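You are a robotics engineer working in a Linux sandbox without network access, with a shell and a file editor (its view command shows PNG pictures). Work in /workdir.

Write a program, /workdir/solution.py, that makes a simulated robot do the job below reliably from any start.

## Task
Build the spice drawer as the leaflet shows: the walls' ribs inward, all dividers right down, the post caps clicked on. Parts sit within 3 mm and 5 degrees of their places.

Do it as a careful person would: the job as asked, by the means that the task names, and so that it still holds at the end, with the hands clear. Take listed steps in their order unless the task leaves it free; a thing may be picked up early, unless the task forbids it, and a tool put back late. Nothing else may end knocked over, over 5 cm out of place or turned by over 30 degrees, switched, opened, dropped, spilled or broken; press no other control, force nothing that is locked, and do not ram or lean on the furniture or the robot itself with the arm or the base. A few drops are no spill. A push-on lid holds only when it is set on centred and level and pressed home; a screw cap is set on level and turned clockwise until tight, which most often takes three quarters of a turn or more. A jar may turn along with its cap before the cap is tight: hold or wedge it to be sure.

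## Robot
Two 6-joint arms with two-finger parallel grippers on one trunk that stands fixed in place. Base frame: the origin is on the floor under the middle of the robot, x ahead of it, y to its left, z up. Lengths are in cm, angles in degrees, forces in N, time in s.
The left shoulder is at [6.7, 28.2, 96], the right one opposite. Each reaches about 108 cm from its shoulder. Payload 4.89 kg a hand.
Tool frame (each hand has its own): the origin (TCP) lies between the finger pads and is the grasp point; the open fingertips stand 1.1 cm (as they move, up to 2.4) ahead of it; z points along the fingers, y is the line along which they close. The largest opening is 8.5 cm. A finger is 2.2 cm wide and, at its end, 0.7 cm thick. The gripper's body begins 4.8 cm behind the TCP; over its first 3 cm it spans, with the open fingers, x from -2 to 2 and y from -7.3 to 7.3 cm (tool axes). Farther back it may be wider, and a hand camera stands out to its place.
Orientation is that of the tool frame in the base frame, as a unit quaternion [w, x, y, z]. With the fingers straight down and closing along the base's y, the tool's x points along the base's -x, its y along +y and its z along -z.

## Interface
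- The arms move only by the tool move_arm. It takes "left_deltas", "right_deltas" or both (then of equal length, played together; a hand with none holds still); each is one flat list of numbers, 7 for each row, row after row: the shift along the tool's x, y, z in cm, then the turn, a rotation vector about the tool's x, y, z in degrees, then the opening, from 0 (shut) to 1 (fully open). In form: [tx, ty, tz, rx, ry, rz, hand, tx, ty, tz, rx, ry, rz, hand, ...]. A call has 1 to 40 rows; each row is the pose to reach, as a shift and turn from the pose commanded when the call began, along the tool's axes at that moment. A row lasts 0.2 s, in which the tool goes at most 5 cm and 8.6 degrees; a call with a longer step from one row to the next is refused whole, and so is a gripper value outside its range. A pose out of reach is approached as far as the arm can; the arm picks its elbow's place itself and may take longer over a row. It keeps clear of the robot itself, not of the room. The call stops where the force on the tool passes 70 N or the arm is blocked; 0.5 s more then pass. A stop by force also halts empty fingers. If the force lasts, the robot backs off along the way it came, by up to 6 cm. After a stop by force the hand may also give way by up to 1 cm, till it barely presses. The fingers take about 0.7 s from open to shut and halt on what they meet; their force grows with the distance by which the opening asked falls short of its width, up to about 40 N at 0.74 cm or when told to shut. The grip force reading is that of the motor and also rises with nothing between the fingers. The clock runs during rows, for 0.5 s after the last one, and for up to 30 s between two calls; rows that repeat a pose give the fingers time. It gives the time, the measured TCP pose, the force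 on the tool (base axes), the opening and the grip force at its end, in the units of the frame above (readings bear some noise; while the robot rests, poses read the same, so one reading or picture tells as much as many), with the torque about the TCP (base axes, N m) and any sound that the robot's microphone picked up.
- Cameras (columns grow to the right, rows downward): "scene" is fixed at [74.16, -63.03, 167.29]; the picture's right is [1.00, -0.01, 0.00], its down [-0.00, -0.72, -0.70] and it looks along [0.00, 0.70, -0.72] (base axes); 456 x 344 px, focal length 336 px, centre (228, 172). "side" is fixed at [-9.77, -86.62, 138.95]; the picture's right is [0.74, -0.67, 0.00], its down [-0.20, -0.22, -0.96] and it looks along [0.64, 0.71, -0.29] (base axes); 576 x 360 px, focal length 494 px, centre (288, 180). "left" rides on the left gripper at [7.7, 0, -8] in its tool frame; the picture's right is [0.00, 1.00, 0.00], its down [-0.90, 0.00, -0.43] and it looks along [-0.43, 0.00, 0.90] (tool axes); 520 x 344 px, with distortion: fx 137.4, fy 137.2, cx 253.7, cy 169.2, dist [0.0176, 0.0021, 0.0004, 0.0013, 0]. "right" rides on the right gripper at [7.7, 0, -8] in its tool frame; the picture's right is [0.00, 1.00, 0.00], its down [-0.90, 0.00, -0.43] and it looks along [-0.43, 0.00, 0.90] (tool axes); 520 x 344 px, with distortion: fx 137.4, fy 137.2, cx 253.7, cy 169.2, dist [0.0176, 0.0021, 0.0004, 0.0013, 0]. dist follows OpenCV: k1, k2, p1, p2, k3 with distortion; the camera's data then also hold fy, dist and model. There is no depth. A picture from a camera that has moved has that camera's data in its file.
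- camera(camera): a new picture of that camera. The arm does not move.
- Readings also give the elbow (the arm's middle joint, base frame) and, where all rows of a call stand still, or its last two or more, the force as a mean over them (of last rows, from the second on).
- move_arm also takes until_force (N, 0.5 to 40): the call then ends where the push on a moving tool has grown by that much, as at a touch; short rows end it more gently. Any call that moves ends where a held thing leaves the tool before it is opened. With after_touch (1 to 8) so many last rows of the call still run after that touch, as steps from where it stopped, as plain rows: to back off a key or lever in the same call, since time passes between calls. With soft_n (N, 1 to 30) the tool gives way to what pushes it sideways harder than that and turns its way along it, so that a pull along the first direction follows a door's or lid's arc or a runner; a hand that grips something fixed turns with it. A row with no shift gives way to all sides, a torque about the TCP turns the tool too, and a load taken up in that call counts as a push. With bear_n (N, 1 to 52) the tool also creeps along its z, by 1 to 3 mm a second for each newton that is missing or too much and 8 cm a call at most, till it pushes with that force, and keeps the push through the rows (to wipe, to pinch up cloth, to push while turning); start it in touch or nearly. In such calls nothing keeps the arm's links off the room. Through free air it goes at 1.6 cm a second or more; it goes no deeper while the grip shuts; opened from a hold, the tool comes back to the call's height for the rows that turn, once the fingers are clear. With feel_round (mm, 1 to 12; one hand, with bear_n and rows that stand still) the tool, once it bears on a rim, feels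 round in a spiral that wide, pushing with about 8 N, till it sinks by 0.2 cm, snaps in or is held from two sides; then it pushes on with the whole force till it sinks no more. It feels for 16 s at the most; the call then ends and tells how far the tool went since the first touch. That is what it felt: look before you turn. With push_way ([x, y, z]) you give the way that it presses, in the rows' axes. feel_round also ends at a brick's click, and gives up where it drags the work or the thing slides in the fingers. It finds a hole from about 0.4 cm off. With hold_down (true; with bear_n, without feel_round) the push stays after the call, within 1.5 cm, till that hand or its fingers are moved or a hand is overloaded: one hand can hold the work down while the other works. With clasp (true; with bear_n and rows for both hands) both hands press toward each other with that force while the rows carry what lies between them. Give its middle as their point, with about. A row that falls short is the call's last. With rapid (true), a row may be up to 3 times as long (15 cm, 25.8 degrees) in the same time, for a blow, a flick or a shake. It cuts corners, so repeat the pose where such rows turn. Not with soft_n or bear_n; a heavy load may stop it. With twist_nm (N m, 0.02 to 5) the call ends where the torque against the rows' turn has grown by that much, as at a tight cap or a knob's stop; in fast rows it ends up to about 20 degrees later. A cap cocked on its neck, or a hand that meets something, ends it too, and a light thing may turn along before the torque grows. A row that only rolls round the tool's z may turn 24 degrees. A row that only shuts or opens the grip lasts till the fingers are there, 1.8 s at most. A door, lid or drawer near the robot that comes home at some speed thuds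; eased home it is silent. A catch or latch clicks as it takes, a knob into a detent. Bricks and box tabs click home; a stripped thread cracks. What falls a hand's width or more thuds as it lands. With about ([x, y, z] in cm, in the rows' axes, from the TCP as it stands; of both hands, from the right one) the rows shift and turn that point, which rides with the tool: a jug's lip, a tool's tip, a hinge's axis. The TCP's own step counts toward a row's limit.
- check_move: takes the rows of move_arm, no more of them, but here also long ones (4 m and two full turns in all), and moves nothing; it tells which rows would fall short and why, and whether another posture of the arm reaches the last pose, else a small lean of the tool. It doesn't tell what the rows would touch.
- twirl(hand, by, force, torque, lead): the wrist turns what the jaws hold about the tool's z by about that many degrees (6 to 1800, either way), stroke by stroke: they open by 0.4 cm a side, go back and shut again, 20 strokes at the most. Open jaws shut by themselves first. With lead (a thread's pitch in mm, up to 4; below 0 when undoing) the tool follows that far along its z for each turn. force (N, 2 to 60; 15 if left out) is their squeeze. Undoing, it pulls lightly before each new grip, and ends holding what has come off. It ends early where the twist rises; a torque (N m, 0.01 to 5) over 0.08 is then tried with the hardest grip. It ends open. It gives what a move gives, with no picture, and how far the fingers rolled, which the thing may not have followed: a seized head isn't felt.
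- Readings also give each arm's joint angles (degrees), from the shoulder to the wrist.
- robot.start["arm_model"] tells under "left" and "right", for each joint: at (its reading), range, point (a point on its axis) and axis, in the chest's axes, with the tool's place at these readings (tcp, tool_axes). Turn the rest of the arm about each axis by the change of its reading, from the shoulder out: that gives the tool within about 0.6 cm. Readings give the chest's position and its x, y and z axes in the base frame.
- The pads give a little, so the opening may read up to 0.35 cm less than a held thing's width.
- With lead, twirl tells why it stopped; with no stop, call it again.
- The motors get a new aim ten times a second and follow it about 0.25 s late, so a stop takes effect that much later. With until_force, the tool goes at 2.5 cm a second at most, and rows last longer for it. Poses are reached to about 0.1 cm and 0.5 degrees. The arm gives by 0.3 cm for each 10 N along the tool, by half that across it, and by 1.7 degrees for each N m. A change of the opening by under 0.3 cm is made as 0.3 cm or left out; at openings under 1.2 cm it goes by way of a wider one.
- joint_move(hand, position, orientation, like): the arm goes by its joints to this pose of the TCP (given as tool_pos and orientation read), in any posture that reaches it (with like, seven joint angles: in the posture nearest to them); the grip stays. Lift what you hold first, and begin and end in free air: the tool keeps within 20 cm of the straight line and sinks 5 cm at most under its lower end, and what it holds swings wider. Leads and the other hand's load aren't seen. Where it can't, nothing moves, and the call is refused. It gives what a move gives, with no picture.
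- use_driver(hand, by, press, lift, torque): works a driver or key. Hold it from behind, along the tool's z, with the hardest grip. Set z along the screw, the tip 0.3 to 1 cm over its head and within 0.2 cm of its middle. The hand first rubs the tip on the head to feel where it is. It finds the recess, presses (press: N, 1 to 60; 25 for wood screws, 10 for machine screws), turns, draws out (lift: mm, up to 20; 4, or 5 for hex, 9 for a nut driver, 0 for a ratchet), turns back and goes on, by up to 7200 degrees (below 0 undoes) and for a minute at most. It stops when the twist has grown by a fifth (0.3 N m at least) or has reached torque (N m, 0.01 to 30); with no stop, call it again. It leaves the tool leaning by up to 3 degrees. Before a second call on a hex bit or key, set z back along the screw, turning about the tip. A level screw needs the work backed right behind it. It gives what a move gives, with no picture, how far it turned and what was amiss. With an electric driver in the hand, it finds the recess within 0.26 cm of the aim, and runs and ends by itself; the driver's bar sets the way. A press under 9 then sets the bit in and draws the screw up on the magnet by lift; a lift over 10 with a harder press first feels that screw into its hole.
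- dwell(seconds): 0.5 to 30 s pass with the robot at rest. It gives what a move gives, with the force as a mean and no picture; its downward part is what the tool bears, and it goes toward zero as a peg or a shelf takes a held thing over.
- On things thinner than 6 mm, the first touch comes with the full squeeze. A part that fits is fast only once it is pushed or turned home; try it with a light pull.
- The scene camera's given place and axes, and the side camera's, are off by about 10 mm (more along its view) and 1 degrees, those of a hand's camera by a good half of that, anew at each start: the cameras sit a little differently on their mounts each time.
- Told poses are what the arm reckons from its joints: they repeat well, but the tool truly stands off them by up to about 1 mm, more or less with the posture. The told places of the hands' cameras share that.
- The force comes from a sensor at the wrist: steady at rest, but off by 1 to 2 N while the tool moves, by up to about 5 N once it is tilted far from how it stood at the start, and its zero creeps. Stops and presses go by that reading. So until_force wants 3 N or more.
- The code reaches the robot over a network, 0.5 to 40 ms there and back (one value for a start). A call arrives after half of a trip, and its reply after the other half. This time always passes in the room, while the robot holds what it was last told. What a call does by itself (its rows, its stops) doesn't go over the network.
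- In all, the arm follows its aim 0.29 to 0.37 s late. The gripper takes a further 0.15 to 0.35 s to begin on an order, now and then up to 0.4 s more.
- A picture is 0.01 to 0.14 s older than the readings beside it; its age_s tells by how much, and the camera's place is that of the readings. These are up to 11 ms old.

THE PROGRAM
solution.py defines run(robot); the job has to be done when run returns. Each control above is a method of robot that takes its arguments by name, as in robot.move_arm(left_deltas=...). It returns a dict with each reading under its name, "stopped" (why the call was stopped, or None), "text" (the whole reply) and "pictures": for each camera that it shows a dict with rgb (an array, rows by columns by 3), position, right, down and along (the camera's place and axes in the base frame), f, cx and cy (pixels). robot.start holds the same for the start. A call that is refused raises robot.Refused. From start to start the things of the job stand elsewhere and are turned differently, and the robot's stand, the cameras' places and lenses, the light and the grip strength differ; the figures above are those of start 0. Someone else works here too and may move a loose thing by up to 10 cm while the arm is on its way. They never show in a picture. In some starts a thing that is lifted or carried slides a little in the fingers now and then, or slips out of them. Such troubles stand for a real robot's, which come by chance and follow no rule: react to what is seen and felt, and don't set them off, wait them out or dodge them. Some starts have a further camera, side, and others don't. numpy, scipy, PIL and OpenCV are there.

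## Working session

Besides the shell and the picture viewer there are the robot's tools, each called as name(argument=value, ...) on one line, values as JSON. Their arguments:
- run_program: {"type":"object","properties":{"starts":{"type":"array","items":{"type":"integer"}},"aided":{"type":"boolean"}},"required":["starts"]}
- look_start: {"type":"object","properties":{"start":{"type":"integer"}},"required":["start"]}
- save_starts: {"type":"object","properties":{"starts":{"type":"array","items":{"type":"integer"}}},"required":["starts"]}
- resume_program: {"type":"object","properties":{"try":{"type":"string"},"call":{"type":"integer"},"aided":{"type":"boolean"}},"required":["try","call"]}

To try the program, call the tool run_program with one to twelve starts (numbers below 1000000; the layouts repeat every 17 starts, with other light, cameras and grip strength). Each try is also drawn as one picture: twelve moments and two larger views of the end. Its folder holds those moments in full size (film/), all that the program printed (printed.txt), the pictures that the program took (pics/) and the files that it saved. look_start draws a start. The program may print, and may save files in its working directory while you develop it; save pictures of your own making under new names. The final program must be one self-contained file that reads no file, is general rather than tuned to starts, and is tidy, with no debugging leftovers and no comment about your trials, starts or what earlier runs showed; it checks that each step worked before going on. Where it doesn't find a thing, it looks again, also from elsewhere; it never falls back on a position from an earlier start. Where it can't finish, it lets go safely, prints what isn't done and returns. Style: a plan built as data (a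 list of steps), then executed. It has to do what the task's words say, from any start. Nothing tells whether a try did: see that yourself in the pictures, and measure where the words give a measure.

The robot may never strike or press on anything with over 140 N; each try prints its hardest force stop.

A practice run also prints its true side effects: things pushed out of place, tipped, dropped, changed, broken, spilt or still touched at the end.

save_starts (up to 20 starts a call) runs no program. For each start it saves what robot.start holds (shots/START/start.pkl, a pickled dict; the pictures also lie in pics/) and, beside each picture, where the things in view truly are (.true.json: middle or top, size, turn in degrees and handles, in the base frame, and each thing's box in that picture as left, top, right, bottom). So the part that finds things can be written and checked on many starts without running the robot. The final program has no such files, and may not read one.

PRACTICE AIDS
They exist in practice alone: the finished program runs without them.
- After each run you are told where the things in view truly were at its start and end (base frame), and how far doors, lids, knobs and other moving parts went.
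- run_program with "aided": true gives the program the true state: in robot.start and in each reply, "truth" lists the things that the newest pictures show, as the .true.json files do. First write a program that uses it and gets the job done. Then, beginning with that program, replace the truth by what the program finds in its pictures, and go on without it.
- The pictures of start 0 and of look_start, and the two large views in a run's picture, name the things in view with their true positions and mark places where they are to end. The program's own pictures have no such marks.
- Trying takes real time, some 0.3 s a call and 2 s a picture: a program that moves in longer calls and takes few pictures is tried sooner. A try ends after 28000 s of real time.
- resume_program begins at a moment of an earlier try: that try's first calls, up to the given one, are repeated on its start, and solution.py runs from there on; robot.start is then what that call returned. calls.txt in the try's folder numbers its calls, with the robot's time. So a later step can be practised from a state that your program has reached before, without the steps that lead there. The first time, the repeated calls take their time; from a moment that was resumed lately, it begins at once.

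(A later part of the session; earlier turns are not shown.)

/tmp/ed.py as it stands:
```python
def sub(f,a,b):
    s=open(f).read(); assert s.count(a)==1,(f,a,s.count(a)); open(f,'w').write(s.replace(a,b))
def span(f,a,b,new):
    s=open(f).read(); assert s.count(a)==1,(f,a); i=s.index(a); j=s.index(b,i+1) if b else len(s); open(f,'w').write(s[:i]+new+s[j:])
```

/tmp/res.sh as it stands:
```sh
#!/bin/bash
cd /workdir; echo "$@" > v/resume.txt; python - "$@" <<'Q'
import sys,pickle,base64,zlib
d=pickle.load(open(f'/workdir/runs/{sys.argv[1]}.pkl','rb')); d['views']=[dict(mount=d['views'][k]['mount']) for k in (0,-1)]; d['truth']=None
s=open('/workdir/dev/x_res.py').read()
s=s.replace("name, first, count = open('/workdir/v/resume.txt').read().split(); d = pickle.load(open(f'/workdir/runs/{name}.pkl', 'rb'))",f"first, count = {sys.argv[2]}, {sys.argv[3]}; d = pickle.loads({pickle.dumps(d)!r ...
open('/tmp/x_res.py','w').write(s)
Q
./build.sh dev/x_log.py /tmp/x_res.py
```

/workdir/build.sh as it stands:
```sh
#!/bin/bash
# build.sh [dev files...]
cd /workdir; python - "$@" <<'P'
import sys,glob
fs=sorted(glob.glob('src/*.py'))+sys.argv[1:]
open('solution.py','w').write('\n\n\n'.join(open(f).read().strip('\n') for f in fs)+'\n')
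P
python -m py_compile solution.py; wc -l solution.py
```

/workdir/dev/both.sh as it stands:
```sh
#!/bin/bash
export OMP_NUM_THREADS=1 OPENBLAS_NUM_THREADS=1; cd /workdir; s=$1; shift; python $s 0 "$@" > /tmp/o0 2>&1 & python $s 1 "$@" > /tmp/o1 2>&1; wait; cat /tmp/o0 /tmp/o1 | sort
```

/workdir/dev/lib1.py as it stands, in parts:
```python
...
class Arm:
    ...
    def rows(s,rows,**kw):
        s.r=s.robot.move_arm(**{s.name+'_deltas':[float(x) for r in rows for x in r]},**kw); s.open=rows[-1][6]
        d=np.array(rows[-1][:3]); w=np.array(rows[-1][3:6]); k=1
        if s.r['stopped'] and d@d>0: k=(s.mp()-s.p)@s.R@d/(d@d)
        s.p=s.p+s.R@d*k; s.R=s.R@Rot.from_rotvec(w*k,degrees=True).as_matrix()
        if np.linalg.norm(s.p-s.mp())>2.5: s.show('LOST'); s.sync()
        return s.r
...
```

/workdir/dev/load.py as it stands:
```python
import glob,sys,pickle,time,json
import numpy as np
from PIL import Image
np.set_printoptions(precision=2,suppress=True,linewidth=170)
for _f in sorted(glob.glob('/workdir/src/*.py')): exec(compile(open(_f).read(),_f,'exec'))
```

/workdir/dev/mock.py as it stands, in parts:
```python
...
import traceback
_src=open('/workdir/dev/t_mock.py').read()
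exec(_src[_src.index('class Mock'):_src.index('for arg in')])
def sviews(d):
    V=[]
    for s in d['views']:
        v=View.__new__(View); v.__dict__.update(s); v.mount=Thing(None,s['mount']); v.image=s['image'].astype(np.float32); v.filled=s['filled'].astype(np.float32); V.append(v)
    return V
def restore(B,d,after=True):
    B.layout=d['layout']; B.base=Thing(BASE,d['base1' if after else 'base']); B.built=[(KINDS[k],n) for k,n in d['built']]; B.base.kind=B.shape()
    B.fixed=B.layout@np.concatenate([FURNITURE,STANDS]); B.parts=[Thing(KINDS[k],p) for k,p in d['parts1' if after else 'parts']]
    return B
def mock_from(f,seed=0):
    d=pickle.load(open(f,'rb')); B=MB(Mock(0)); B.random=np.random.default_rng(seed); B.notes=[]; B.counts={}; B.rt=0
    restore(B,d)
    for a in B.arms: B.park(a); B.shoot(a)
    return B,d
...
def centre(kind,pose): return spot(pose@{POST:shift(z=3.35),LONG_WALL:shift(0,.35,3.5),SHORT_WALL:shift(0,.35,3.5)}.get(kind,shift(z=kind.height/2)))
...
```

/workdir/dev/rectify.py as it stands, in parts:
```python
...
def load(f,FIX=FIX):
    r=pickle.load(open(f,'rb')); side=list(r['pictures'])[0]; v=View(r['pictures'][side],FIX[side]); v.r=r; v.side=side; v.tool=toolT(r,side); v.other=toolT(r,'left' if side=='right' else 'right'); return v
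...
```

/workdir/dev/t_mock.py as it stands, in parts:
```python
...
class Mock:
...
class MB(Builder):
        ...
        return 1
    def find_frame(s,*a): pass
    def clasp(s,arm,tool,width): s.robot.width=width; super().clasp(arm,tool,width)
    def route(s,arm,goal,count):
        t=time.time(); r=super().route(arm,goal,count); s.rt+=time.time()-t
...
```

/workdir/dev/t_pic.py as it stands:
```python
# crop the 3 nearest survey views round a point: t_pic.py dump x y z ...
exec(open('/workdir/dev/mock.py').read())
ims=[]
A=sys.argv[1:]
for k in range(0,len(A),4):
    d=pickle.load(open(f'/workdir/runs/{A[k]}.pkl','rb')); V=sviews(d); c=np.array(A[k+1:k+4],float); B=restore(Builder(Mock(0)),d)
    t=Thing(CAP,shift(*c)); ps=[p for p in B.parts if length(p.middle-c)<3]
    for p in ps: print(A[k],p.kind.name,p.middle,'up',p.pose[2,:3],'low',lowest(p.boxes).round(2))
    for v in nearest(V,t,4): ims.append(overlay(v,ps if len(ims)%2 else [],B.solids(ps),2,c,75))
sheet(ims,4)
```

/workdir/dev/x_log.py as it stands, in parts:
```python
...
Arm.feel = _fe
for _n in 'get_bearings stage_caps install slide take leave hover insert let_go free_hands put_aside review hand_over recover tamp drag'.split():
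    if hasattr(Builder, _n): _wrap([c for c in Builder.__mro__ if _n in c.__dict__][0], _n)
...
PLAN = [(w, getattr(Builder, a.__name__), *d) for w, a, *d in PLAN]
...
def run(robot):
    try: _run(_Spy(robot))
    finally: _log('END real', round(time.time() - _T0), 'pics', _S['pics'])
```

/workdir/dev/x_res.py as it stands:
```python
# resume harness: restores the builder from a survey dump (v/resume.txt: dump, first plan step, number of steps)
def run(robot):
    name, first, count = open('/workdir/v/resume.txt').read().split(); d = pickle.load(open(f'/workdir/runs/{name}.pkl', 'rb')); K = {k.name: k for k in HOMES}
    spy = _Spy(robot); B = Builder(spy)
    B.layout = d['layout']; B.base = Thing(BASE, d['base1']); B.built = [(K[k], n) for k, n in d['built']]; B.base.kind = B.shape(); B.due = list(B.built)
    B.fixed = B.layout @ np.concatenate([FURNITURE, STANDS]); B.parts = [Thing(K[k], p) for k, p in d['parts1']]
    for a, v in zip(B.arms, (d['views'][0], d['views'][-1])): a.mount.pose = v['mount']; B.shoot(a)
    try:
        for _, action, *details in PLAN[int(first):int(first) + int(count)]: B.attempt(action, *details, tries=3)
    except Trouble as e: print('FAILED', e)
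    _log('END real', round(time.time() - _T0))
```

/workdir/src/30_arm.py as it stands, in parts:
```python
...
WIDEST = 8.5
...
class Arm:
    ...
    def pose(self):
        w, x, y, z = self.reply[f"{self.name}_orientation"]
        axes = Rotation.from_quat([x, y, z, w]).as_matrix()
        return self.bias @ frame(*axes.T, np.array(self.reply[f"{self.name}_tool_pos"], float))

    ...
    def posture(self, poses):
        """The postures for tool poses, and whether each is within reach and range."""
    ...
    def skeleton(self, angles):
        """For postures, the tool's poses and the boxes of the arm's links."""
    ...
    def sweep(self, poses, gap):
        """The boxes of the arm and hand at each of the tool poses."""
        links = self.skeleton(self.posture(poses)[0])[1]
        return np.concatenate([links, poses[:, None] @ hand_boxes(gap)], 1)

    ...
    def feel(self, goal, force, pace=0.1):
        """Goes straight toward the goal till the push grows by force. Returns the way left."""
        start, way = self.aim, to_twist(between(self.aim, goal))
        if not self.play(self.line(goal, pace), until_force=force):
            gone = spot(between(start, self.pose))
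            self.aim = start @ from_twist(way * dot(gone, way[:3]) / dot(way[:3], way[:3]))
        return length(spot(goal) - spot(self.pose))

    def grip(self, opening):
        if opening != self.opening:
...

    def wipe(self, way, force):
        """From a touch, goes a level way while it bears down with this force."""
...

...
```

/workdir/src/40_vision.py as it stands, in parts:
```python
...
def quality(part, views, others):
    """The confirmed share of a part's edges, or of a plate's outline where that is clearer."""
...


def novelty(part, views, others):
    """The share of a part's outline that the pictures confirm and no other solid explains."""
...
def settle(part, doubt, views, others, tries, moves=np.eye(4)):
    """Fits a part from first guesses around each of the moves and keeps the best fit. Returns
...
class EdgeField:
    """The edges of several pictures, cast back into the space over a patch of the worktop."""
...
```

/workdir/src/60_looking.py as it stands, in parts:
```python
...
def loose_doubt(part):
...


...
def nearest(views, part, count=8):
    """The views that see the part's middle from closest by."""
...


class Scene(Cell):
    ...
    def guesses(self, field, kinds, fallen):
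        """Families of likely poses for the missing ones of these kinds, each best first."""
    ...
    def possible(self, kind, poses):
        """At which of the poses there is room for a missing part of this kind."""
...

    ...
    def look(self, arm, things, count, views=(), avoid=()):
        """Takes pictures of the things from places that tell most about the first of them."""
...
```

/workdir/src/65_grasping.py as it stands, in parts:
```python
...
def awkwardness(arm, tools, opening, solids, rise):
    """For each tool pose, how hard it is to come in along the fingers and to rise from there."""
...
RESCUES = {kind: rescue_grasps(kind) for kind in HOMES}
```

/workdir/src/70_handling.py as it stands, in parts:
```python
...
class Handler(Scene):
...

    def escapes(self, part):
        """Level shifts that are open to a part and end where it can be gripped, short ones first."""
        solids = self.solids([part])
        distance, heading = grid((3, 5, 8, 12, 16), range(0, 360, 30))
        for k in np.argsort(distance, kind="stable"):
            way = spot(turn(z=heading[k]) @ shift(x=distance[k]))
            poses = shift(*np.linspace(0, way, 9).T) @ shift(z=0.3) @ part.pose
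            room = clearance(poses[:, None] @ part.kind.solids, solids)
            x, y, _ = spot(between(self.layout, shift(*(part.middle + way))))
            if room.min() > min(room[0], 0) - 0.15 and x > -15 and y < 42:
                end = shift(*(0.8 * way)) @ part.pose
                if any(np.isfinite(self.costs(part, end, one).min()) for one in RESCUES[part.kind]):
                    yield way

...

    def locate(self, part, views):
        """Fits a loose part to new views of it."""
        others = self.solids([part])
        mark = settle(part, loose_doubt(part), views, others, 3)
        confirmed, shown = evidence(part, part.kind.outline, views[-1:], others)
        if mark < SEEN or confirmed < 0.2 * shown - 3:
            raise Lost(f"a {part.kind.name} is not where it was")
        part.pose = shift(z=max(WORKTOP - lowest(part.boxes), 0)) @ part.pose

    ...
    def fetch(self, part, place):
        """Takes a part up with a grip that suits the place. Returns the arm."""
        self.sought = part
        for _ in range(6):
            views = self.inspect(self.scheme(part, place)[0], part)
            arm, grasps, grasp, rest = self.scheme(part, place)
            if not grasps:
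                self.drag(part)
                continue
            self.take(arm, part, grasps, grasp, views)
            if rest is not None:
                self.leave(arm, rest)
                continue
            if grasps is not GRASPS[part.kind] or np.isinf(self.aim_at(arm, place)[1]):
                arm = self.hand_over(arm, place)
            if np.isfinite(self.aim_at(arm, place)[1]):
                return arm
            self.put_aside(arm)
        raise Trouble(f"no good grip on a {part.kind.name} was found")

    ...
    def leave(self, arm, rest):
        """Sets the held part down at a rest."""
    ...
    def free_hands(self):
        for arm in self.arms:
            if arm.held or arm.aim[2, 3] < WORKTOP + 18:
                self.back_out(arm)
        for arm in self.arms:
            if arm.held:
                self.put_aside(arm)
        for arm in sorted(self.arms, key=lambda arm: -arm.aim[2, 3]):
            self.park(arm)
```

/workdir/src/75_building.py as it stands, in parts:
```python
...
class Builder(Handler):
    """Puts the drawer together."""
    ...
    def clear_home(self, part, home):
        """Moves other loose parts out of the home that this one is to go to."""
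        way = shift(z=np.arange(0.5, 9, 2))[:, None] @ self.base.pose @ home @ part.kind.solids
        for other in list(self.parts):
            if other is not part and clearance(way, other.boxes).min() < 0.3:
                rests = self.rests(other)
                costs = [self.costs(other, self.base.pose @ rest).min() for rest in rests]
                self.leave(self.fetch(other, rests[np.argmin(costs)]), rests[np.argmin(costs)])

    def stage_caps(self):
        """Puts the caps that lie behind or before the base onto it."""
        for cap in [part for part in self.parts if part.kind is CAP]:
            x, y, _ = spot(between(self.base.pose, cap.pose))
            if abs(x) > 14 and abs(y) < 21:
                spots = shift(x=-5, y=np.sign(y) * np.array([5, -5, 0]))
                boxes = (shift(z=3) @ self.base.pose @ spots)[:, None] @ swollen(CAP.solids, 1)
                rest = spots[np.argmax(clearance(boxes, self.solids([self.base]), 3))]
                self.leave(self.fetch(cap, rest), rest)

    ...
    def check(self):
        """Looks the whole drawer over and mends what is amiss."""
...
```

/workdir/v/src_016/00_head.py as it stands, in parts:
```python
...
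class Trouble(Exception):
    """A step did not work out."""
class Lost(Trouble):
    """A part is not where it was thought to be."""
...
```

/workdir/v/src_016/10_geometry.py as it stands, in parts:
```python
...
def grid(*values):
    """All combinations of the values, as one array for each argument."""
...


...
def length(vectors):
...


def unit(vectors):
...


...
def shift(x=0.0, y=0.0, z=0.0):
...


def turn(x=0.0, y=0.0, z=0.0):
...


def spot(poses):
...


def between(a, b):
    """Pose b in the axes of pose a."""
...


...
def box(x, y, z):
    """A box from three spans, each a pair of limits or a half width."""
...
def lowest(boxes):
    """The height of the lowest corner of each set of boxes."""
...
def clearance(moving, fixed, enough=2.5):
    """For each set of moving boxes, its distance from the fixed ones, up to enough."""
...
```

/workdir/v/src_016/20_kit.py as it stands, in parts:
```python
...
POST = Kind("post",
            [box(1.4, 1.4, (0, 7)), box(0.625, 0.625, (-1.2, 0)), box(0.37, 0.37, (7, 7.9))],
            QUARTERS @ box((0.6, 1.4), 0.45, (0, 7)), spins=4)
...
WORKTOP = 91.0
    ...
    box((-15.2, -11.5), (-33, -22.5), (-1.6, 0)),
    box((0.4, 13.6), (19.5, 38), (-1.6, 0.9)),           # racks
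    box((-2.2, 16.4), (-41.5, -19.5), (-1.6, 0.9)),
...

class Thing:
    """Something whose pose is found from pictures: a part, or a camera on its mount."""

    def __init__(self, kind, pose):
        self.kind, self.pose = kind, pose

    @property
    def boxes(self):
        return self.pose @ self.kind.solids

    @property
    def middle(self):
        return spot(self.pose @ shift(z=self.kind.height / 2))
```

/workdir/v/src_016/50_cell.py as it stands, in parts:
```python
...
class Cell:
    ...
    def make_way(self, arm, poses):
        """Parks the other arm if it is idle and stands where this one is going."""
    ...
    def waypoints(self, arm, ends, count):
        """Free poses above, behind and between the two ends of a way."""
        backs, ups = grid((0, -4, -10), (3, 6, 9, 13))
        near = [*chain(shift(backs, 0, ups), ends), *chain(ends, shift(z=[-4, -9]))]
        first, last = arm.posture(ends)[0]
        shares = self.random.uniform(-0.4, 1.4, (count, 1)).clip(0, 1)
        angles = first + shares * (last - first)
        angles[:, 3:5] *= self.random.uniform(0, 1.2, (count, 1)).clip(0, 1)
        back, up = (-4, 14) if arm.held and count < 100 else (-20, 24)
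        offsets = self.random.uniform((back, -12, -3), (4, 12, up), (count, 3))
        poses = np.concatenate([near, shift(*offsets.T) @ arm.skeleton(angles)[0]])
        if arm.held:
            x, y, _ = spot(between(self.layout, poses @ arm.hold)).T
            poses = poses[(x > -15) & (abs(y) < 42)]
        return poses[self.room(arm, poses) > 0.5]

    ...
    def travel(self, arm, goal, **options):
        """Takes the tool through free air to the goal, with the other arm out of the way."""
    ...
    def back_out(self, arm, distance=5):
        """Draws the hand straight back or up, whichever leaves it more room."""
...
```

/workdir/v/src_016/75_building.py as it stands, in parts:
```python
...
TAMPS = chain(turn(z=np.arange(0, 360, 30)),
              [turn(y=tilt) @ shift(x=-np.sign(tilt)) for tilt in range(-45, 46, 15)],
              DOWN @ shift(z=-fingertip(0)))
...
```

View /workdir/v/a.png

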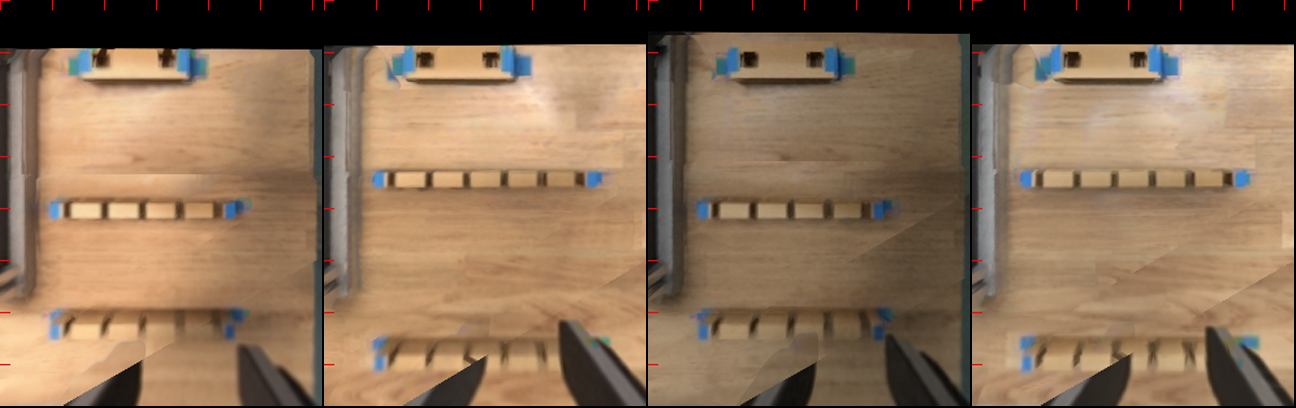

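```bash
cd /workdir; python - <<'P'
exec(open('/tmp/ed.py').read())
f='src/20_kit.py'
span(f,'    box((0.4, 13.6), (19.5, 38)','])\n\n\nclass Thing','''    box((0.3, 2.1), (19.6, 38), (-1.6, 0.6)),            # the rails of the racks
    box((11.9, 13.7), (19.6, 38), (-1.6, 0.6)),
    box((-2.6, -0.8), (-41.6, -19.6), (-1.6, 0.6)),
    box((14.8, 16.6), (-41.6, -19.6), (-1.6, 0.6)),
''')
f='src/70_handling.py'
span(f,'    def escapes(','    def locate(','''    def graspable(self, part, pose):
        return any(np.isfinite(self.costs(part, pose, one).min()) for one in RESCUES[part.kind])

    def escapes(self, part):
        """The level ways, short ones first, that lead a part to where it can be gripped."""
        solids = self.solids([part])
        heading, distance = grid(range(0, 360, 30), (3, 5, 8, 12, 16))
        for way in spot(turn(z=heading) @ shift(x=distance)):
            poses = shift(*np.linspace(0, way, 9).T) @ shift(z=0.3) @ part.pose
            room = clearance(poses[:, None] @ part.kind.solids, solids)
            x, y, _ = spot(between(self.layout, shift(*(part.middle + way))))
            if (room.min() > min(room[0], 0) - 0.15 and x > -15 and y < 42
                    and self.graspable(part, shift(*(0.8 * way)) @ part.pose)):
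                yield way

    def drag(self, part):
        """Bears on a wedged part with a shut hand and draws it to where it can be gripped.
        Returns False if there is no way to do so."""
        solids, body = self.solids([part]), part.boxes[0]
        upmost = np.argmax(abs(unit(body[:3, :3].T)[:, 2]))
        crown = spot(body) + body[:3, upmost] * np.sign(body[2, upmost])
        tools = shift(*crown) @ shift(z=0.3) @ TAMPS
        for way in self.escapes(part):
            stages = shift(*np.linspace(0, way, 5).T)
            costs = np.array([sum(awkwardness(arm, stage @ tools, 0, solids, 3) for stage in stages)
                              for arm in self.arms]) + 20 * (1 + tools[:, 2, 2])
            if np.isfinite(costs.min()):
                break
        else:
            return False
        arm, best = np.unravel_index(costs.argmin(), costs.shape)
        arm, tool = self.arms[arm], tools[best]
        arm.grip(0)
        self.travel(arm, tool @ shift(z=-4))
        self.make_way(arm, stages @ tool)
        arm.feel(tool @ shift(z=1.2), 4)
        if not arm.reply["stopped"]:
            raise Lost(f"a {part.kind.name} is not where it was")
        arm.wipe(way, 12)
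        self.back_out(arm, 3)
        settle(part, loose_doubt(part), self.look(arm, [part], 3), solids, 2,
               between(part.pose, stages @ part.pose))
        return True

    def move_aside(self, part):
        """Takes a loose part to a rest."""
        rests = self.rests(part)
        if not len(rests):
            raise Trouble(f"there is no room to set a {part.kind.name} down")
        rest = min(rests, key=lambda rest: self.costs(part, self.base.pose @ rest).min())
        self.leave(self.fetch(part, rest), rest)

    def unwedge(self, part):
        """Makes room for the fingers at a part, by moving it or the nearest loose neighbour."""
        if self.drag(part):
            return
        gaps = {other: clearance(part.boxes[None], other.boxes)[0] for other in self.parts}
        for other in sorted(gaps, key=gaps.get):
            if other is not part and gaps[other] < 2 and self.graspable(other, other.pose):
                return self.move_aside(other)
        raise Lost(f"no hand can take a {part.kind.name} from where it lies")

''')
sub(f,'''        self.sought = part
        for _ in range(6):
''','''        for _ in range(6):
            self.sought = part
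''')
sub(f,'''                self.drag(part)
                continue''','''                self.unwedge(part)
                continue''')
sub(f,'''        for arm in self.arms:
            if arm.held or arm.aim[2, 3] < WORKTOP + 18:''','''        for arm in self.arms:
            if not arm.held and arm.opening < arm.gap - 0.3:
                arm.grip(min(arm.gap + 1.5, WIDEST))
            if arm.held or arm.aim[2, 3] < WORKTOP + 18:''')
f='src/75_building.py'
span(f,'                rests = self.rests(other)\n','    def stage_caps','''                self.move_aside(other)

''')
f='dev/x_log.py'
sub(f,"tamp drag'","tamp drag move_aside'")
f='dev/t_mock.py'
sub(f,"    def find_frame(s,*a): pass\n","    def find_frame(s,*a): pass\n    def check(s): pass\n")
P
cat > dev/t_carry.py <<'P'
exec(open('/workdir/dev/mock.py').read())
class CB(MB):
    def follow_route(s,arm,goal,**k):
        s.rows=None; o=super().follow_route(arm,goal,**k)
        if arm.held:
            P=s.rows@arm.hold; B=P[:,None]@arm.held.kind.solids; m=spot(between(s.layout,B[:,0]))[:18]
            s.stat.setdefault(arm.held.kind.name,[]).append((np.mean(lowest(B)[:18])-91,np.minimum(m[:,0]+20.3,46.5-m[:,1]).mean(),len(P)))
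    def route(s,*a):
        s.rows=super().route(*a); return s.rows
S={}
for n in [1,2,7,11,13,16][int(sys.argv[1])::2]:
    B=CB(Mock(n)); B.n=n; B.notes=[]; B.counts={}; B.rt=0; B.stat=S; t=time.time()
    try:
        for w,a,*d in PLAN: getattr(B,a.__name__)(*d)
    except Trouble as e: B.notes.append(f'FAIL {w}: {e}')
    print(n,'robot',round(B.robot.t),'cpu',round(time.time()-t),'route',round(B.rt),B.counts,B.notes,flush=True)
for k,v in S.items(): print(k,len(v),np.mean(v,0),'max h',np.max(v,0)[0].round(1))
P
time dev/both.sh dev/t_carry.py
```

```text
                        ~~~~~~~~~~~~~~~~~~~~~^^^^
                        ~~~~~~~~~~~~~~~~~~~~~^^^^
    for w,a,*d in PLAN: getattr(B,a.__name__)(*d)
    for w,a,*d in PLAN: getattr(B,a.__name__)(*d)
  File "/workdir/dev/t_carry.py", line 14, in <module>
  File "/workdir/dev/t_carry.py", line 14, in <module>
  File "<string>", line 15, in get_bearings
  File "<string>", line 15, in get_bearings
NameError: name 'scene' is not defined. Did you mean: 'Scene'?
NameError: name 'scene' is not defined. Did you mean: 'Scene'?
Traceback (most recent call last):
Traceback (most recent call last):
real	0m0.885s
user	0m1.225s
sys	0m0.173s
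```

```bash
cd /workdir; python - <<'P'
exec(open('/tmp/ed.py').read())
f='dev/t_carry.py'
span(f,'for n in [1,2','    except Trouble','''MB=CB
for n in range(100,112)[int(sys.argv[1])::2]:
    B,d=mock_from(f'/workdir/runs/015_start{n}/s0046.pkl'); B.stat=S; t=time.time()
    try:
        for w,a,*d in PLAN[1:-1]: getattr(B,a.__name__)(*d)
''')
sub(f,"class CB(MB):","class CB(MB):\n    stat={}")
P
time dev/both.sh dev/t_carry.py
```

```text
100 robot 1098 cpu 89 route 9 {0: 121, 30: 58} []
101 robot 1057 cpu 94 route 29 {0: 105, 30: 60, -30: 2, -100: 1, 250: 1, 100: 1} []
102 robot 1024 cpu 77 route 16 {0: 110, 30: 57, -30: 4} []
103 robot 388 cpu 29 route 2 {0: 43, 30: 22} ['FAIL slide in the far long wall: a long wall is missing']
104 robot 1102 cpu 89 route 11 {0: 107, 30: 69} []
105 robot 1135 cpu 84 route 11 {0: 123, 30: 58} []
106 robot 319 cpu 30 route 9 {0: 33, 30: 23, -30: 3} ['FAIL slide in the far long wall: a long wall is missing']
107 robot 1074 cpu 88 route 11 {0: 116, 30: 60} []
108 robot 198 cpu 28 route 10 {0: 22, 30: 14, -30: 2, -100: 2, -250: 2, -400: 2} ['FAIL set in the four posts: the right arm has no free way']
109 robot 1086 cpu 93 route 10 {0: 128, 30: 50, -30: 1, 100: 1} []
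110 robot 1136 cpu 113 route 20 {0: 134, 30: 49, -30: 2, 100: 2} []
111 robot 1083 cpu 116 route 12 {0: 124, 30: 53} []
cap 28 [ 8.14 20.6  27.96] max h 13.5
cap 32 [ 8.25 19.12 26.66] max h 13.9
cross divider 16 [10.54 22.49 16.25] max h 11.9
cross divider 20 [10.78 23.04 16.6 ] max h 12.0
long divider 12 [10.75 22.04 22.42] max h 12.2
long divider 15 [10.7  21.38 25.33] max h 12.4
long wall 12 [11.5  16.08 23.5 ] max h 13.5
long wall 15 [10.98 16.84 26.4 ] max h 13.3
post 23 [ 7.64 12.79 21.39] max h 11.5
post 25 [ 7.59 13.11 25.08] max h 13.8
short wall 10 [10.82 24.3  35.3 ] max h 11.3
short wall 8 [10.95 24.08 30.62] max h 11.3
real	8m25.500s
user	13m56.286s
sys	0m28.743s
```

```bash
cd /workdir; export OMP_NUM_THREADS=1 OPENBLAS_NUM_THREADS=1; cat > dev/t_tmp.py <<'P'
exec(open('/workdir/dev/mock.py').read())
B,d=mock_from('/workdir/runs/015_start108/s0046.pkl')
try:
    for w,a,*d in PLAN[1:3]: getattr(B,a.__name__)(*d)
except Trouble as e:
    print([f.name for f in traceback.extract_tb(e.__traceback__)])
    tb=e.__traceback__
    while tb.tb_next: tb=tb.tb_next
    L=tb.tb_frame.f_locals; arm=L['arm']; G=L['goal']
    print(spot(B.layout),'held',arm.held and arm.held.kind.name,spot(arm.aim),arm.aim[:3,2],'goal',spot(G),G[:3,2],B.room(arm,np.array([arm.aim,G])),np.degrees(arm.posture(np.array([arm.aim,G]))[0]).round(), B.built)
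    print([ (p.kind.name,p.middle) for p in B.parts if not p.kind.plate])
P
python dev/t_tmp.py
```

```text
['<module>', 'install', 'catch_up', 'insert', 'hover', 'travel', 'follow_route']
[77.33 -7.07 92.6 ] held post [ 61.93  13.23 100.83] [ 0.15 -0.21 -0.97] goal [ 88.96 -22.07 101.35] [ 0.26  0.   -0.97] [1.65 1.3 ] [[ 40.  44.  49.  -1. -15. -95.]
 [  5.  44.  53.  15.  -1.  -5.]] [(<__main__.Kind object at 0x7f45edddc2d0>, 3), (<__main__.Kind object at 0x7f45edddc2d0>, 2)]
[('cap', array([72.32, -2.07, 93.22])), ('cap', array([ 72.32, -12.07,  93.21])), ('cap', array([ 62.76, -43.79,  91.6 ])), ('cap', array([64.4 , 29.98, 91.6 ])), ('post', array([62.14, 12.93, 98.09])), ('post', array([63.82, 23.92, 96.01]))]
```

```bash
cd /workdir; export OMP_NUM_THREADS=1 OPENBLAS_NUM_THREADS=1; cat >> dev/t_tmp.py <<'P'
    a,b=arm.posture(np.array([arm.aim,G]))[0]; P=arm.skeleton(np.linspace(a,b,12))[0]
    print(B.room(arm,P).round(1), B.room(arm,P,True).round(1), spot(B.other(arm).aim))
    for up in (3,6,9,12): print(up,B.room(arm,shift(z=up)@P).round(1))
    S=B.solids([arm.held]); sw=B.sweep(arm,shift(z=9)@P)
    for k in (0,3,6,9): 
        c=np.array([[clearance(x[None,None],y[None])[0] for y in S] for x in sw[k]]); print(k,np.unravel_index(c.argmin(),c.shape),c.min(),len(sw[k]))
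    print(len(B.waypoints(arm,np.array([arm.aim,G]),400)))
P
python dev/t_tmp.py | tail -11
```

```text
[('cap', array([72.32, -2.07, 93.22])), ('cap', array([ 72.32, -12.07,  93.21])), ('cap', array([ 62.76, -43.79,  91.6 ])), ('cap', array([64.4 , 29.98, 91.6 ])), ('post', array([62.14, 12.93, 98.09])), ('post', array([63.82, 23.92, 96.01]))]
[ 1.6 -1.1 -0.8  0.5  0.5  0.6  0.6  0.7  0.8  0.9  1.1  1.3] [ 1.6 -1.1 -0.8  0.5  0.5  0.6  0.6  0.7  0.8  0.9  1.1  1.3] [ 48.  50. 117.]
3 [ 2.5 -0.7 -0.6  2.5  2.5  2.5  2.5  2.5  2.5  2.5  2.5  2.5]
6 [2.5 0.3 0.4 2.5 2.5 2.5 2.5 2.5 2.5 2.5 2.5 2.5]
9 [2.5 1.8 1.8 2.5 2.5 2.5 2.5 2.5 2.5 2.5 2.5 2.5]
12 [2.5 2.5 2.5 2.5 2.5 2.5 2.5 2.3 1.  0.9 0.8 0.8]
0 (np.int64(0), np.int64(0)) 2.5 19
3 (np.int64(0), np.int64(0)) 2.5 19
6 (np.int64(0), np.int64(0)) 2.5 19
9 (np.int64(0), np.int64(0)) 2.5 19
174
```

```bash
cd /workdir; python - <<'P'
exec(open('/tmp/ed.py').read())
f='src/50_cell.py'
sub(f,'''            poses = poses[(x > -15) & (abs(y) < 42)]
''','''            inland = (x > min(x[0] - 1, -15)) & (abs(y) < max(abs(y[0]) + 1, 42))
            poses = poses[inland]
''')
P
python - <<'P'
exec(open('/workdir/dev/load.py').read())
backs, ups = grid((0, -4, -10), (3, 6, 9, 13)); print(backs,ups)
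P
ls runs/017_start12[0-3]/s*.pkl runs/017_start118/s11*; /tmp/res.sh 017_start121/s0279 2 1
```

```text
[  0.  -4. -10.   0.  -4. -10.   0.  -4. -10.   0.  -4. -10.] [ 3.  3.  3.  6.  6.  6.  9.  9.  9. 13. 13. 13.]
runs/017_start118/s1102.pkl
runs/017_start118/s1144.pkl
runs/017_start118/s1184.pkl
runs/017_start120/s0046.pkl
runs/017_start120/s0403.pkl
runs/017_start120/s0443.pkl
runs/017_start120/s0483.pkl
runs/017_start121/s0046.pkl
runs/017_start121/s0239.pkl
runs/017_start121/s0279.pkl
runs/017_start121/s0319.pkl
runs/017_start122/s0046.pkl
runs/017_start122/s0148.pkl
runs/017_start122/s0242.pkl
runs/017_start122/s0343.pkl
runs/017_start122/s0385.pkl
runs/017_start122/s0427.pkl
runs/017_start123/s0046.pkl
runs/017_start123/s0141.pkl
runs/017_start123/s0310.pkl
runs/017_start123/s0352.pkl
runs/017_start123/s0394.pkl
runs/017_start123/s0508.pkl
runs/017_start123/s0546.pkl
runs/017_start123/s0588.pkl
2079 solution.py
```

resume_program(try="017_start121", call=279, aided=true)

```text
start 121: the program ran to its end; ended at 964 s after 175 calls; force stops 0; side effects: none; picture: runs/019_start121/film.png
truly, at the start (base frame, cm): corner post middle [59.8, 26.7, 95.5], turned -25.0 degrees; corner post middle [69.1, -23.5, 95.5], turned 177.0 degrees; corner post middle [63.8, 34.0, 95.9], turned -90.0 degrees; corner post middle [68.5, -31.5, 95.5], turned -137.0 degrees; long wall middle [84.3, 35.6, 95.1], turned 0.0 degrees; short wall middle [84.3, -33.3, 95.1], turned 180.0 degrees; long wall middle [84.3, 39.2, 95.1], turned 0.0 degrees; short wall middle [84.3, -36.9, 95.1], turned 180.0 degrees; long divider middle [84.3, 24.5, 94.1], turned 0.0 degrees; long divider middle [84.3, 28.1, 94.1], turned 0.0 degrees; long divider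 middle [84.3, 31.7, 94.1], turned 0.0 degrees; cross divider middle [84.3, -18.5, 94.1], turned 0.0 degrees; cross divider middle [84.3, -22.1, 94.1], turned 0.0 degrees; cross divider middle [84.3, -25.7, 94.1], turned 0.0 degrees; cross divider middle [84.3, -29.3, 94.1], turned 0.0 degrees; post cap middle [71.2, 46.9, 91.6], turned -40.0 degrees
truly, at the end (base frame, cm): corner post middle [89.3, 18.0, 95.9], turned 0.0 degrees; corner post middle [89.3, -12.0, 95.9], turned -180.0 degrees; corner post middle [65.3, 18.0, 95.9], turned -90.0 degrees; corner post middle [65.3, -12.0, 95.9], turned -179.0 degrees; long wall middle [84.3, 35.6, 95.1], turned 0.0 degrees; short wall middle [84.3, -33.3, 95.1], turned 180.0 degrees; long wall middle [84.3, 39.2, 95.1], turned 0.0 degrees; short wall middle [84.3, -36.9, 95.1], turned 180.0 degrees; long divider middle [84.3, 24.5, 94.1], turned 0.0 degrees; long divider middle [84.3, 28.1, 94.1], turned 0.0 degrees; long divider middle [84.3, 31.7, 94.1], turned 0.0 degrees; cross divider middle [71.3, 15.1, 95.1], turned 0.0 degrees; cross divider middle [84.3, -22.1, 94.1], turned 0.0 degrees; cross divider middle [84.3, -25.7, 94.1], turned 0.0 degrees; cross divider middle [84.3, -29.3, 94.1], turned 0.0 degrees; post cap middle [71.2, 46.9, 91.6], turned -40.0 degrees
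c175 END real 658
```

```bash
cd /workdir; cat > /tmp/brief.sh <<'P'
#!/bin/bash
grep -v "built \|stock \[\|locate\|inspect \|scheme \|gap \|hover\|let_go\|free_hands\|review\|take_stock\|meet\|press\|astray" $1/log.txt | sed -E 's/<<run.*//; s/^\[ *[0-9.]+ (c[0-9]+)\]/\1/; s/ +/ /g; s/ T \[.*//' | cut -c1-120
P
chmod +x /tmp/brief.sh; /tmp/brief.sh runs/019_start121 | head -50; /tmp/res.sh 017_start122/s0385 2 1
```

```text
c2 install post [0,1,2,3]
c2 -> no grasp
c6 inspected [ 5.8 -19.2 -0.2 1.1 90. -2.1] up [-1. -0.01 0. ]
c6 -> no grasp
c6 drag post@[ 83.09 -16.13 92.41]
c6 move_aside cross divider@[ 84.34 -18.35 91.57]
c6 -> right set 0 x0.0 z3.2 t-16 rest None
c10 inspected [ 7.1 -21.5 -1. 6.6 0.1 0.1] up [-0. 0.12 0.99]
c10 -> right set 0 x0.0 z3.2 t-16 rest None
c10 take right cross divider@[ 84.37 -18.42 91.61] 
c17 leave right [-6. 12. 0.]
c23 measure 3 part [-0.01 -0.05 -0.02 -2.08 -0.26 0.16] base [ 0.02 -0. 0.04] q 0.59 0.50 rel [-6.02 11.97 2.57]
c25 feel 4 left 0.33 F [-1.0, 0.3, 0.2]
c27 -> right set 0 x-0.5 z1.2 t-90 rest [-5.5 -0. 1.4]
c31 inspected [ 5.8 -19.2 -0.2 2. 90. -1.3] up [-1. 0.01 -0. ]
c31 -> right set 0 x-0.5 z2.0 t-90 rest [-5.5 -0. 1.4]
c31 take right post@[ 83.12 -16.11 92.42] 
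c34 !! Lost a post is not where it was
c34 recover
c81 install post [0,1,2,3]
c81 -> right set 0 x-0.5 z1.2 t-90 rest [-0. -9.5 1.4]
c85 !! Lost a post is not where it was
c85 recover
c125 install post [0,1,2,3]
c125 -> right set 0 x-0.5 z1.2 t-90 rest [-2.5 -0. 1.4]
c129 inspected [ 5.8 -19.1 -0.2 2.1 89.8 -1.1] up [-1. 0.01 0. ]
c129 -> right set 0 x-0.5 z2.0 t-90 rest [ 0. -2.5 1.4]
c129 take right post@[ 83.07 -16.09 92.42] 
c136 leave right [ 0. -2.5 1.4]
c142 measure 3 part [ 0.03 0.1 -0.11 0.19 0.49 -0.23] base [ 0.03 -0.01 0.01] q 0.40 0.50 rel [ 0.11 -2.39 3.92]
c144 feel 4 left 0.29 F [-0.3, -0.6, 1.6]
c146 -> right set 0 x0.1 z4.6 t-30 rest None
c151 inspected [ -0. -2.5 1.4 69.3 70.1 -69.5] up [-1. -0.01 -0.01]
c151 -> right set 0 x0.1 z3.7 t-30 rest None
c151 take right post@[77.32 0.6 94. ] 
c158 insert right [ 12. -15. 0.]
c164 measure 3 part [ 0.07 0.08 0.04 -0.21 1.61 0.02] base [ 0.04 -0.03 -0.03] q 0.41 0.50 rel [ 12.03 -14.9 2.51]
c166 lower 2.0 pitch [0.03] -> None
c175 measure 3 part [-0.15 -0.03 -0.17 -0.33 0.04 0.04] base [-0.06 0.04 -0.07] q 0.45 0.55 rel [ 11.92 -15.06 -0.18]
c175 END real 658
2079 solution.py
```

resume_program(try="017_start122", call=385, aided=true)

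```text
start 122: the program ran to its end; ended at 947 s after 92 calls; force stops 0; side effects: none; picture: runs/020_start122/film.png
truly, at the start (base frame, cm): corner post middle [68.9, 22.3, 93.3], turned -162.0 degrees; corner post middle [70.6, -22.4, 92.8], turned -87.0 degrees; corner post middle [72.0, 43.6, 95.5], turned 172.0 degrees; corner post middle [71.0, -27.5, 92.9], turned 0.0 degrees; long wall middle [84.3, 35.6, 95.1], turned 0.0 degrees; short wall middle [84.3, -33.3, 95.1], turned 180.0 degrees; long wall middle [84.3, 39.2, 95.1], turned 0.0 degrees; short wall middle [84.3, -36.9, 95.1], turned 180.0 degrees; long divider middle [84.3, 24.5, 94.1], turned 0.0 degrees; long divider middle [84.3, 28.1, 94.1], turned 0.0 degrees; long divider middle [84.3, 31.7, 94.1], turned 0.0 degrees; cross divider middle [84.3, -18.5, 94.1], turned 0.0 degrees; cross divider middle [86.7, -22.1, 94.1], turned 0.0 degrees; cross divider middle [84.3, -25.6, 94.1], turned 0.0 degrees; cross divider middle [84.5, -29.3, 94.1], turned 0.0 degrees; post cap middle [66.1, 39.8, 91.6], turned -174.0 degrees
truly, at the end (base frame, cm): corner post middle [89.3, -12.1, 95.9], turned 1.0 degrees; corner post middle [65.3, 18.0, 95.9], turned -91.0 degrees; corner post middle [81.2, 26.3, 93.8], turned 0.0 degrees; corner post middle [65.3, -12.1, 95.9], turned 1.0 degrees; long wall middle [84.3, 35.6, 95.1], turned 0.0 degrees; short wall middle [84.3, -33.3, 95.1], turned 180.0 degrees; long wall middle [84.3, 39.2, 95.1], turned 0.0 degrees; short wall middle [84.3, -36.9, 95.1], turned 180.0 degrees; long divider middle [84.3, 24.5, 94.1], turned 0.0 degrees; long divider middle [84.3, 28.1, 94.1], turned 0.0 degrees; long divider middle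 [84.3, 31.7, 94.1], turned 0.0 degrees; cross divider middle [84.3, -18.5, 94.1], turned 0.0 degrees; cross divider middle [86.7, -22.1, 94.1], turned 0.0 degrees; cross divider middle [84.3, -25.6, 94.1], turned 0.0 degrees; cross divider middle [84.5, -29.3, 94.1], turned 0.0 degrees; post cap middle [66.1, 39.8, 91.6], turned -174.0 degrees
FAILED a post is missing
c92 END real 618
```

```bash
cd /workdir; export OMP_NUM_THREADS=1; /tmp/brief.sh runs/020_start122 | head; grep -h "locate" runs/019_start121/log.txt | cut -c1-120; ls runs/020_start122/*.pkl; python dev/t_pic.py 017_start122/s0385 81.2 26.3 93.8 020_start122/s0092 81.2 26.3 93.8 019_start121/s0081 86.4 -16.3 92.4
```

```text
c2 install post [0,1,2,3]
c2 -> no grasp
c6 !! Lost a post is not where it was
c6 recover
c50 install post [0,1,2,3]
c50 !! Lost a post is missing
c50 recover
c92 install post [0,1,2,3]
c92 !! Lost a post is missing
c92 END real 618
[ 573.5 c6]   locate [-0.08 -0.   -0.    0.01  0.02 -0.04] q 0.28 [ 34.15 121.  ]
[ 587.5 c10]    locate [ 0.03 -0.07  0.04  0.29  0.04  0.05] q 0.59 [38.51 61.  ]
[ 593.3 c13]    locate [-0.   -0.08  0.   -1.12  0.05 -0.07] q 0.58 [31.19 50.  ]
[ 637.5 c31]   locate [-0.04  0.   -0.    0.01 -0.    0.04] q 0.29 [ 38.09 122.  ]
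[ 648.8 c34]   locate [ 0.03 -0.01 -0.   -0.13  0.14 -0.41] q 0.29 [24.91 95.  ]
[ 768.2 c85]   locate [ 0.   -0.   -0.   -0.04  0.02  0.03] q 0.27 [ 33.37 122.  ]
[ 868.8 c129]   locate [-0.06 -0.02 -0.01  0.22  0.21 -1.32] q 0.32 [ 40.11 119.  ]
[ 878.9 c132]   locate [ 0.   -0.01  0.01 -0.12  0.17 -0.13] q 0.32 [30.47 96.  ]
[ 916.7 c151]   locate [-0.   -0.   -0.    0.   -0.03 -0.03] q 0.38 [ 55.5 122. ]
[ 923.2 c154]   locate [ 0.05  0.01  0.04  0.17 -1.71  0.26] q 0.38 [ 45.16 116.  ]
runs/020_start122/s0050.pkl
runs/020_start122/s0092.pkl
019_start121/s0081 post [ 86.56 -16.23  92.37] up [-1.    0.01 -0.01] low 90.92
```

View /workdir/v/a.png

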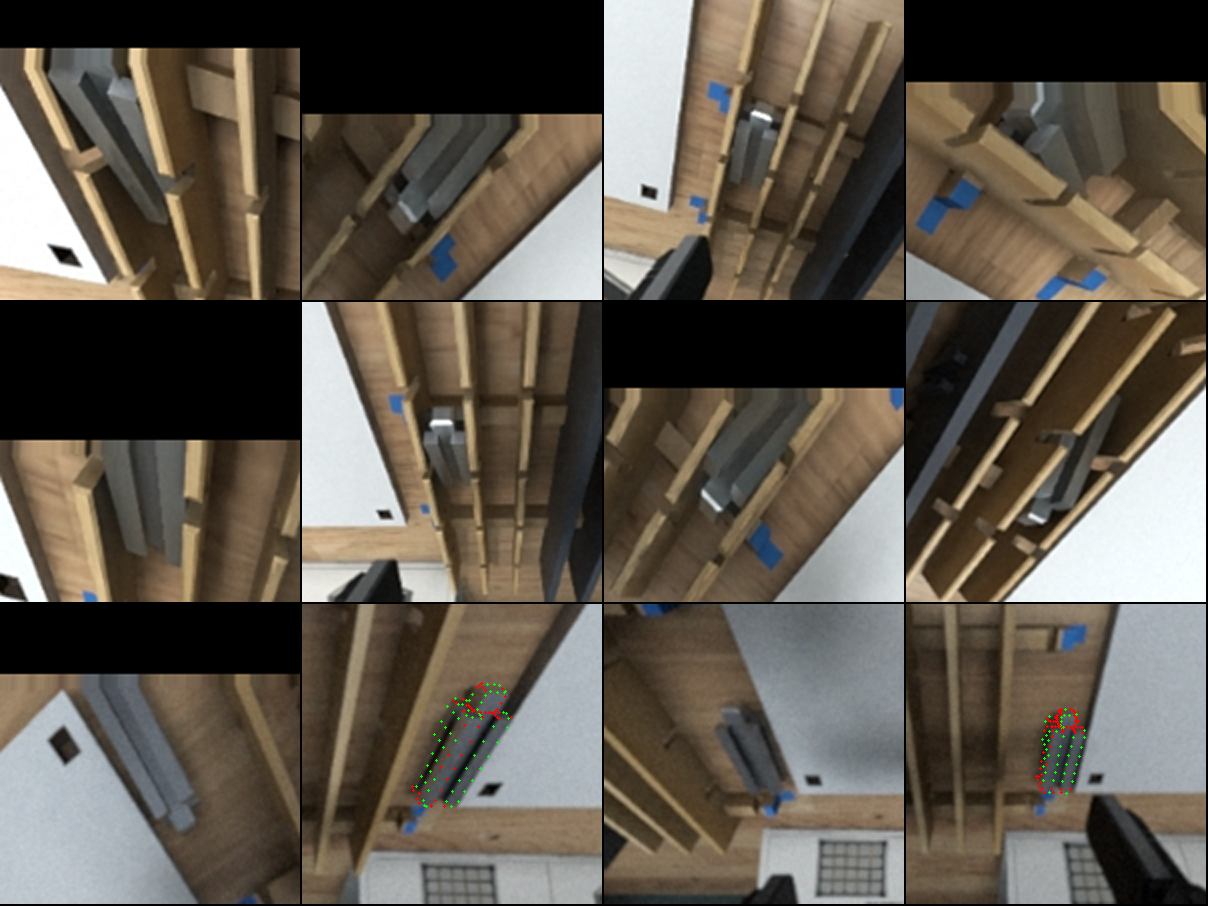

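```bash
cd /workdir; export OMP_NUM_THREADS=1 OPENBLAS_NUM_THREADS=1; grep -h locate runs/020_start122/log.txt runs/017_start122/log.txt | tail -3 | cut -c1-120; grep -h locate runs/020_start122/log.txt| cut -c1-120;  echo lost posts:; grep -h -B1 "Lost a post is not where" runs/01*/log.txt | grep locate | sed 's/.*q /q /' | tr '\n' ';'; echo; echo lost caps;  grep -h -B1 "Lost a cap is not where" runs/01*/log.txt | grep locate | sed 's/.*q /q /' | tr '\n' ';'; echo; echo plates; grep -h -B1 "Lost a .*\(wall\|divider\) is not where" runs/01*/log.txt | grep locate | sed 's/.*q /q /' | tr '\n' ';'; echo
cat > dev/t_tmp.py <<'P'
exec(open('/workdir/dev/mock.py').read())
d0=pickle.load(open('/workdir/runs/017_start122/s0385.pkl','rb')); P0=[p for k,p in d0['parts1'] if k=='post'][0]; print(centre(POST,P0),P0[2,:3])
for f in '017_start122/s0242 017_start122/s0343 017_start122/s0385 017_start122/s0427 020_start122/s0050 020_start122/s0092'.split():
    d=pickle.load(open(f'/workdir/runs/{f}.pkl','rb')); V=sviews(d); B=restore(Builder(Mock(0)),d); B.parts=[p for p in B.parts if p.kind is not POST or p.middle[0]<75]
    p=Thing(POST,shift(81.2,26.3,93.8)@turn(y=-68)@shift(z=-3.35)); n=nearest(V,p); o=B.solids()
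    settle(p,loose_doubt(p),n,o,8,POST.flips); print(f,centre(POST,p.pose),p.pose[2,:3],f'{quality(p,n,o):.2f} {novelty(p,n,o):.2f}',B.possible(POST,p.pose[None]),clearance((p.pose@POST.solids[:1])[None],o))
P
python dev/t_tmp.py
```

```text
[ 564.3 c274]   locate [0. 0. 0. 0. 0. 0.] q 0.54 [ 70.96 117.  ]
[ 570.0 c277]   locate [-0.02  0.   -0.01 -0.02  0.11 -0.15] q 0.50 [38.22 89.  ]
[ 905.6 c431]   locate [-0.01  0.    0.01  0.55 -0.06 -0.47] q 0.13 [ 13. 101.]
[ 783.0 c6]   locate [-0.    0.01 -0.01 -0.07 -0.07 -0.14] q 0.16 [13.48 85.  ]
lost posts:
q 0.27 [ 38.98 118.  ];q 0.13 [ 13. 101.];q 0.21 [ 39.75 137.  ];q 0.29 [24.91 95.  ];q 0.27 [ 33.37 122.  ];
lost caps
q 0.39 [ 0.62 38.  ];q 0.36 [ 1.47 38.  ];q 0.42 [ 3.05 37.  ];q 0.13 [ 5.37 38.  ];q 0.43 [ 4.57 38.  ];q 0.25 [ 2.53 37.  ];q 0.32 [ 4.41 38.  ];q 0.07 [ 4.35 38.  ];q 0.30 [ 2.85 38.  ];
plates
q 0.29 [ 92.4 227. ];q 0.14 [ 32.54 260.  ];q 0.14 [ 33.15 290.  ];q 0.25 [10.61 38.  ];q 0.29 [ 72.53 231.  ];q 0.18 [10.08 49.  ];q 0.29 [ 5.52 44.  ];
[ 96.18 -35.11  95.23] [-0.11  0.43  0.89]
017_start122/s0242 [81.18 26.32 93.81] [-0.9   0.   -0.44] 0.46 0.39 [ True] [-0.09]
017_start122/s0343 [81.18 26.31 93.82] [-0.9   0.   -0.44] 0.45 0.39 [ True] [-0.08]
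017_start122/s0385 [81.17 26.33 93.82] [-0.9   0.01 -0.44] 0.46 0.39 [ True] [-0.09]
017_start122/s0427 [81.11 26.3  93.86] [-0.89 -0.01 -0.45] 0.46 0.40 [ True] [-0.07]
020_start122/s0050 [81.18 26.31 93.81] [-0.9   0.   -0.44] 0.45 0.38 [ True] [-0.09]
020_start122/s0092 [81.14 26.31 93.82] [-0.89  0.   -0.45] 0.43 0.37 [ True] [-0.12]
```

```bash
cd /workdir; export OMP_NUM_THREADS=1 OPENBLAS_NUM_THREADS=1; cat > dev/t_cand.py <<'P'
exec(open('/workdir/dev/mock.py').read())
C=[('017_start122/s0242',(81.2,26.3,93.8)),('020_start122/s0092',(81.2,26.3,93.8)),('017_start121/s0239',(86.4,-16.3,92.4)),('017_start121/s0319',(86.4,-16.3,92.4))]
for f,c in C[int(sys.argv[1])::2]:
    d=pickle.load(open(f'/workdir/runs/{f}.pkl','rb')); V=sviews(d); B=restore(Builder(Mock(0)),d); B.parts=[p for p in B.parts if p.kind is not POST or p.middle[0]<75]
    m=spot(B.layout)[:2]; field=EdgeField(V,m-(26,58),m+(24,52)); out=[]
    for k,(kind,P) in enumerate(B.guesses(field,[POST],False)+B.guesses(field,[POST],True)):
        P=P[B.possible(POST,P)]; e=length(spot(P@shift(z=3.35))-c); i=np.nonzero(e<2.2)[0]
        if len(i):
            p=Thing(POST,P[i[0]]); settle(p,loose_doubt(p),nearest(V,p,6),B.solids(),1); out.append(f'f{k}#{i[0]}/{len(P)} e{e[i[0]]:.1f}->{length(centre(POST,p.pose)-c):.1f} n{novelty(p,nearest(V,p),B.solids()):.2f}')
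    print(f,*out,sep=' | ')
P
dev/both.sh dev/t_cand.py
```

```text
017_start121/s0239 | f2#0/176 e1.0->0.8 n0.17 | f3#0/203 e0.1->0.1 n0.33 | f5#0/166 e1.2->1.1 n0.16
017_start121/s0319 | f2#0/205 e1.0->0.9 n0.18 | f3#0/178 e0.1->0.2 n0.30 | f5#0/215 e1.2->1.1 n0.16
017_start122/s0242 | f2#1/182 e0.4->0.2 n0.11 | f3#5/180 e0.8->0.9 n0.14 | f4#0/238 e1.1->1.2 n0.17
020_start122/s0092 | f0#169/277 e2.1->2.3 n0.12 | f2#3/195 e0.5->0.3 n0.07 | f4#2/260 e2.1->2.3 n0.13 | f5#3/183 e1.4->1.2 n0.15
```

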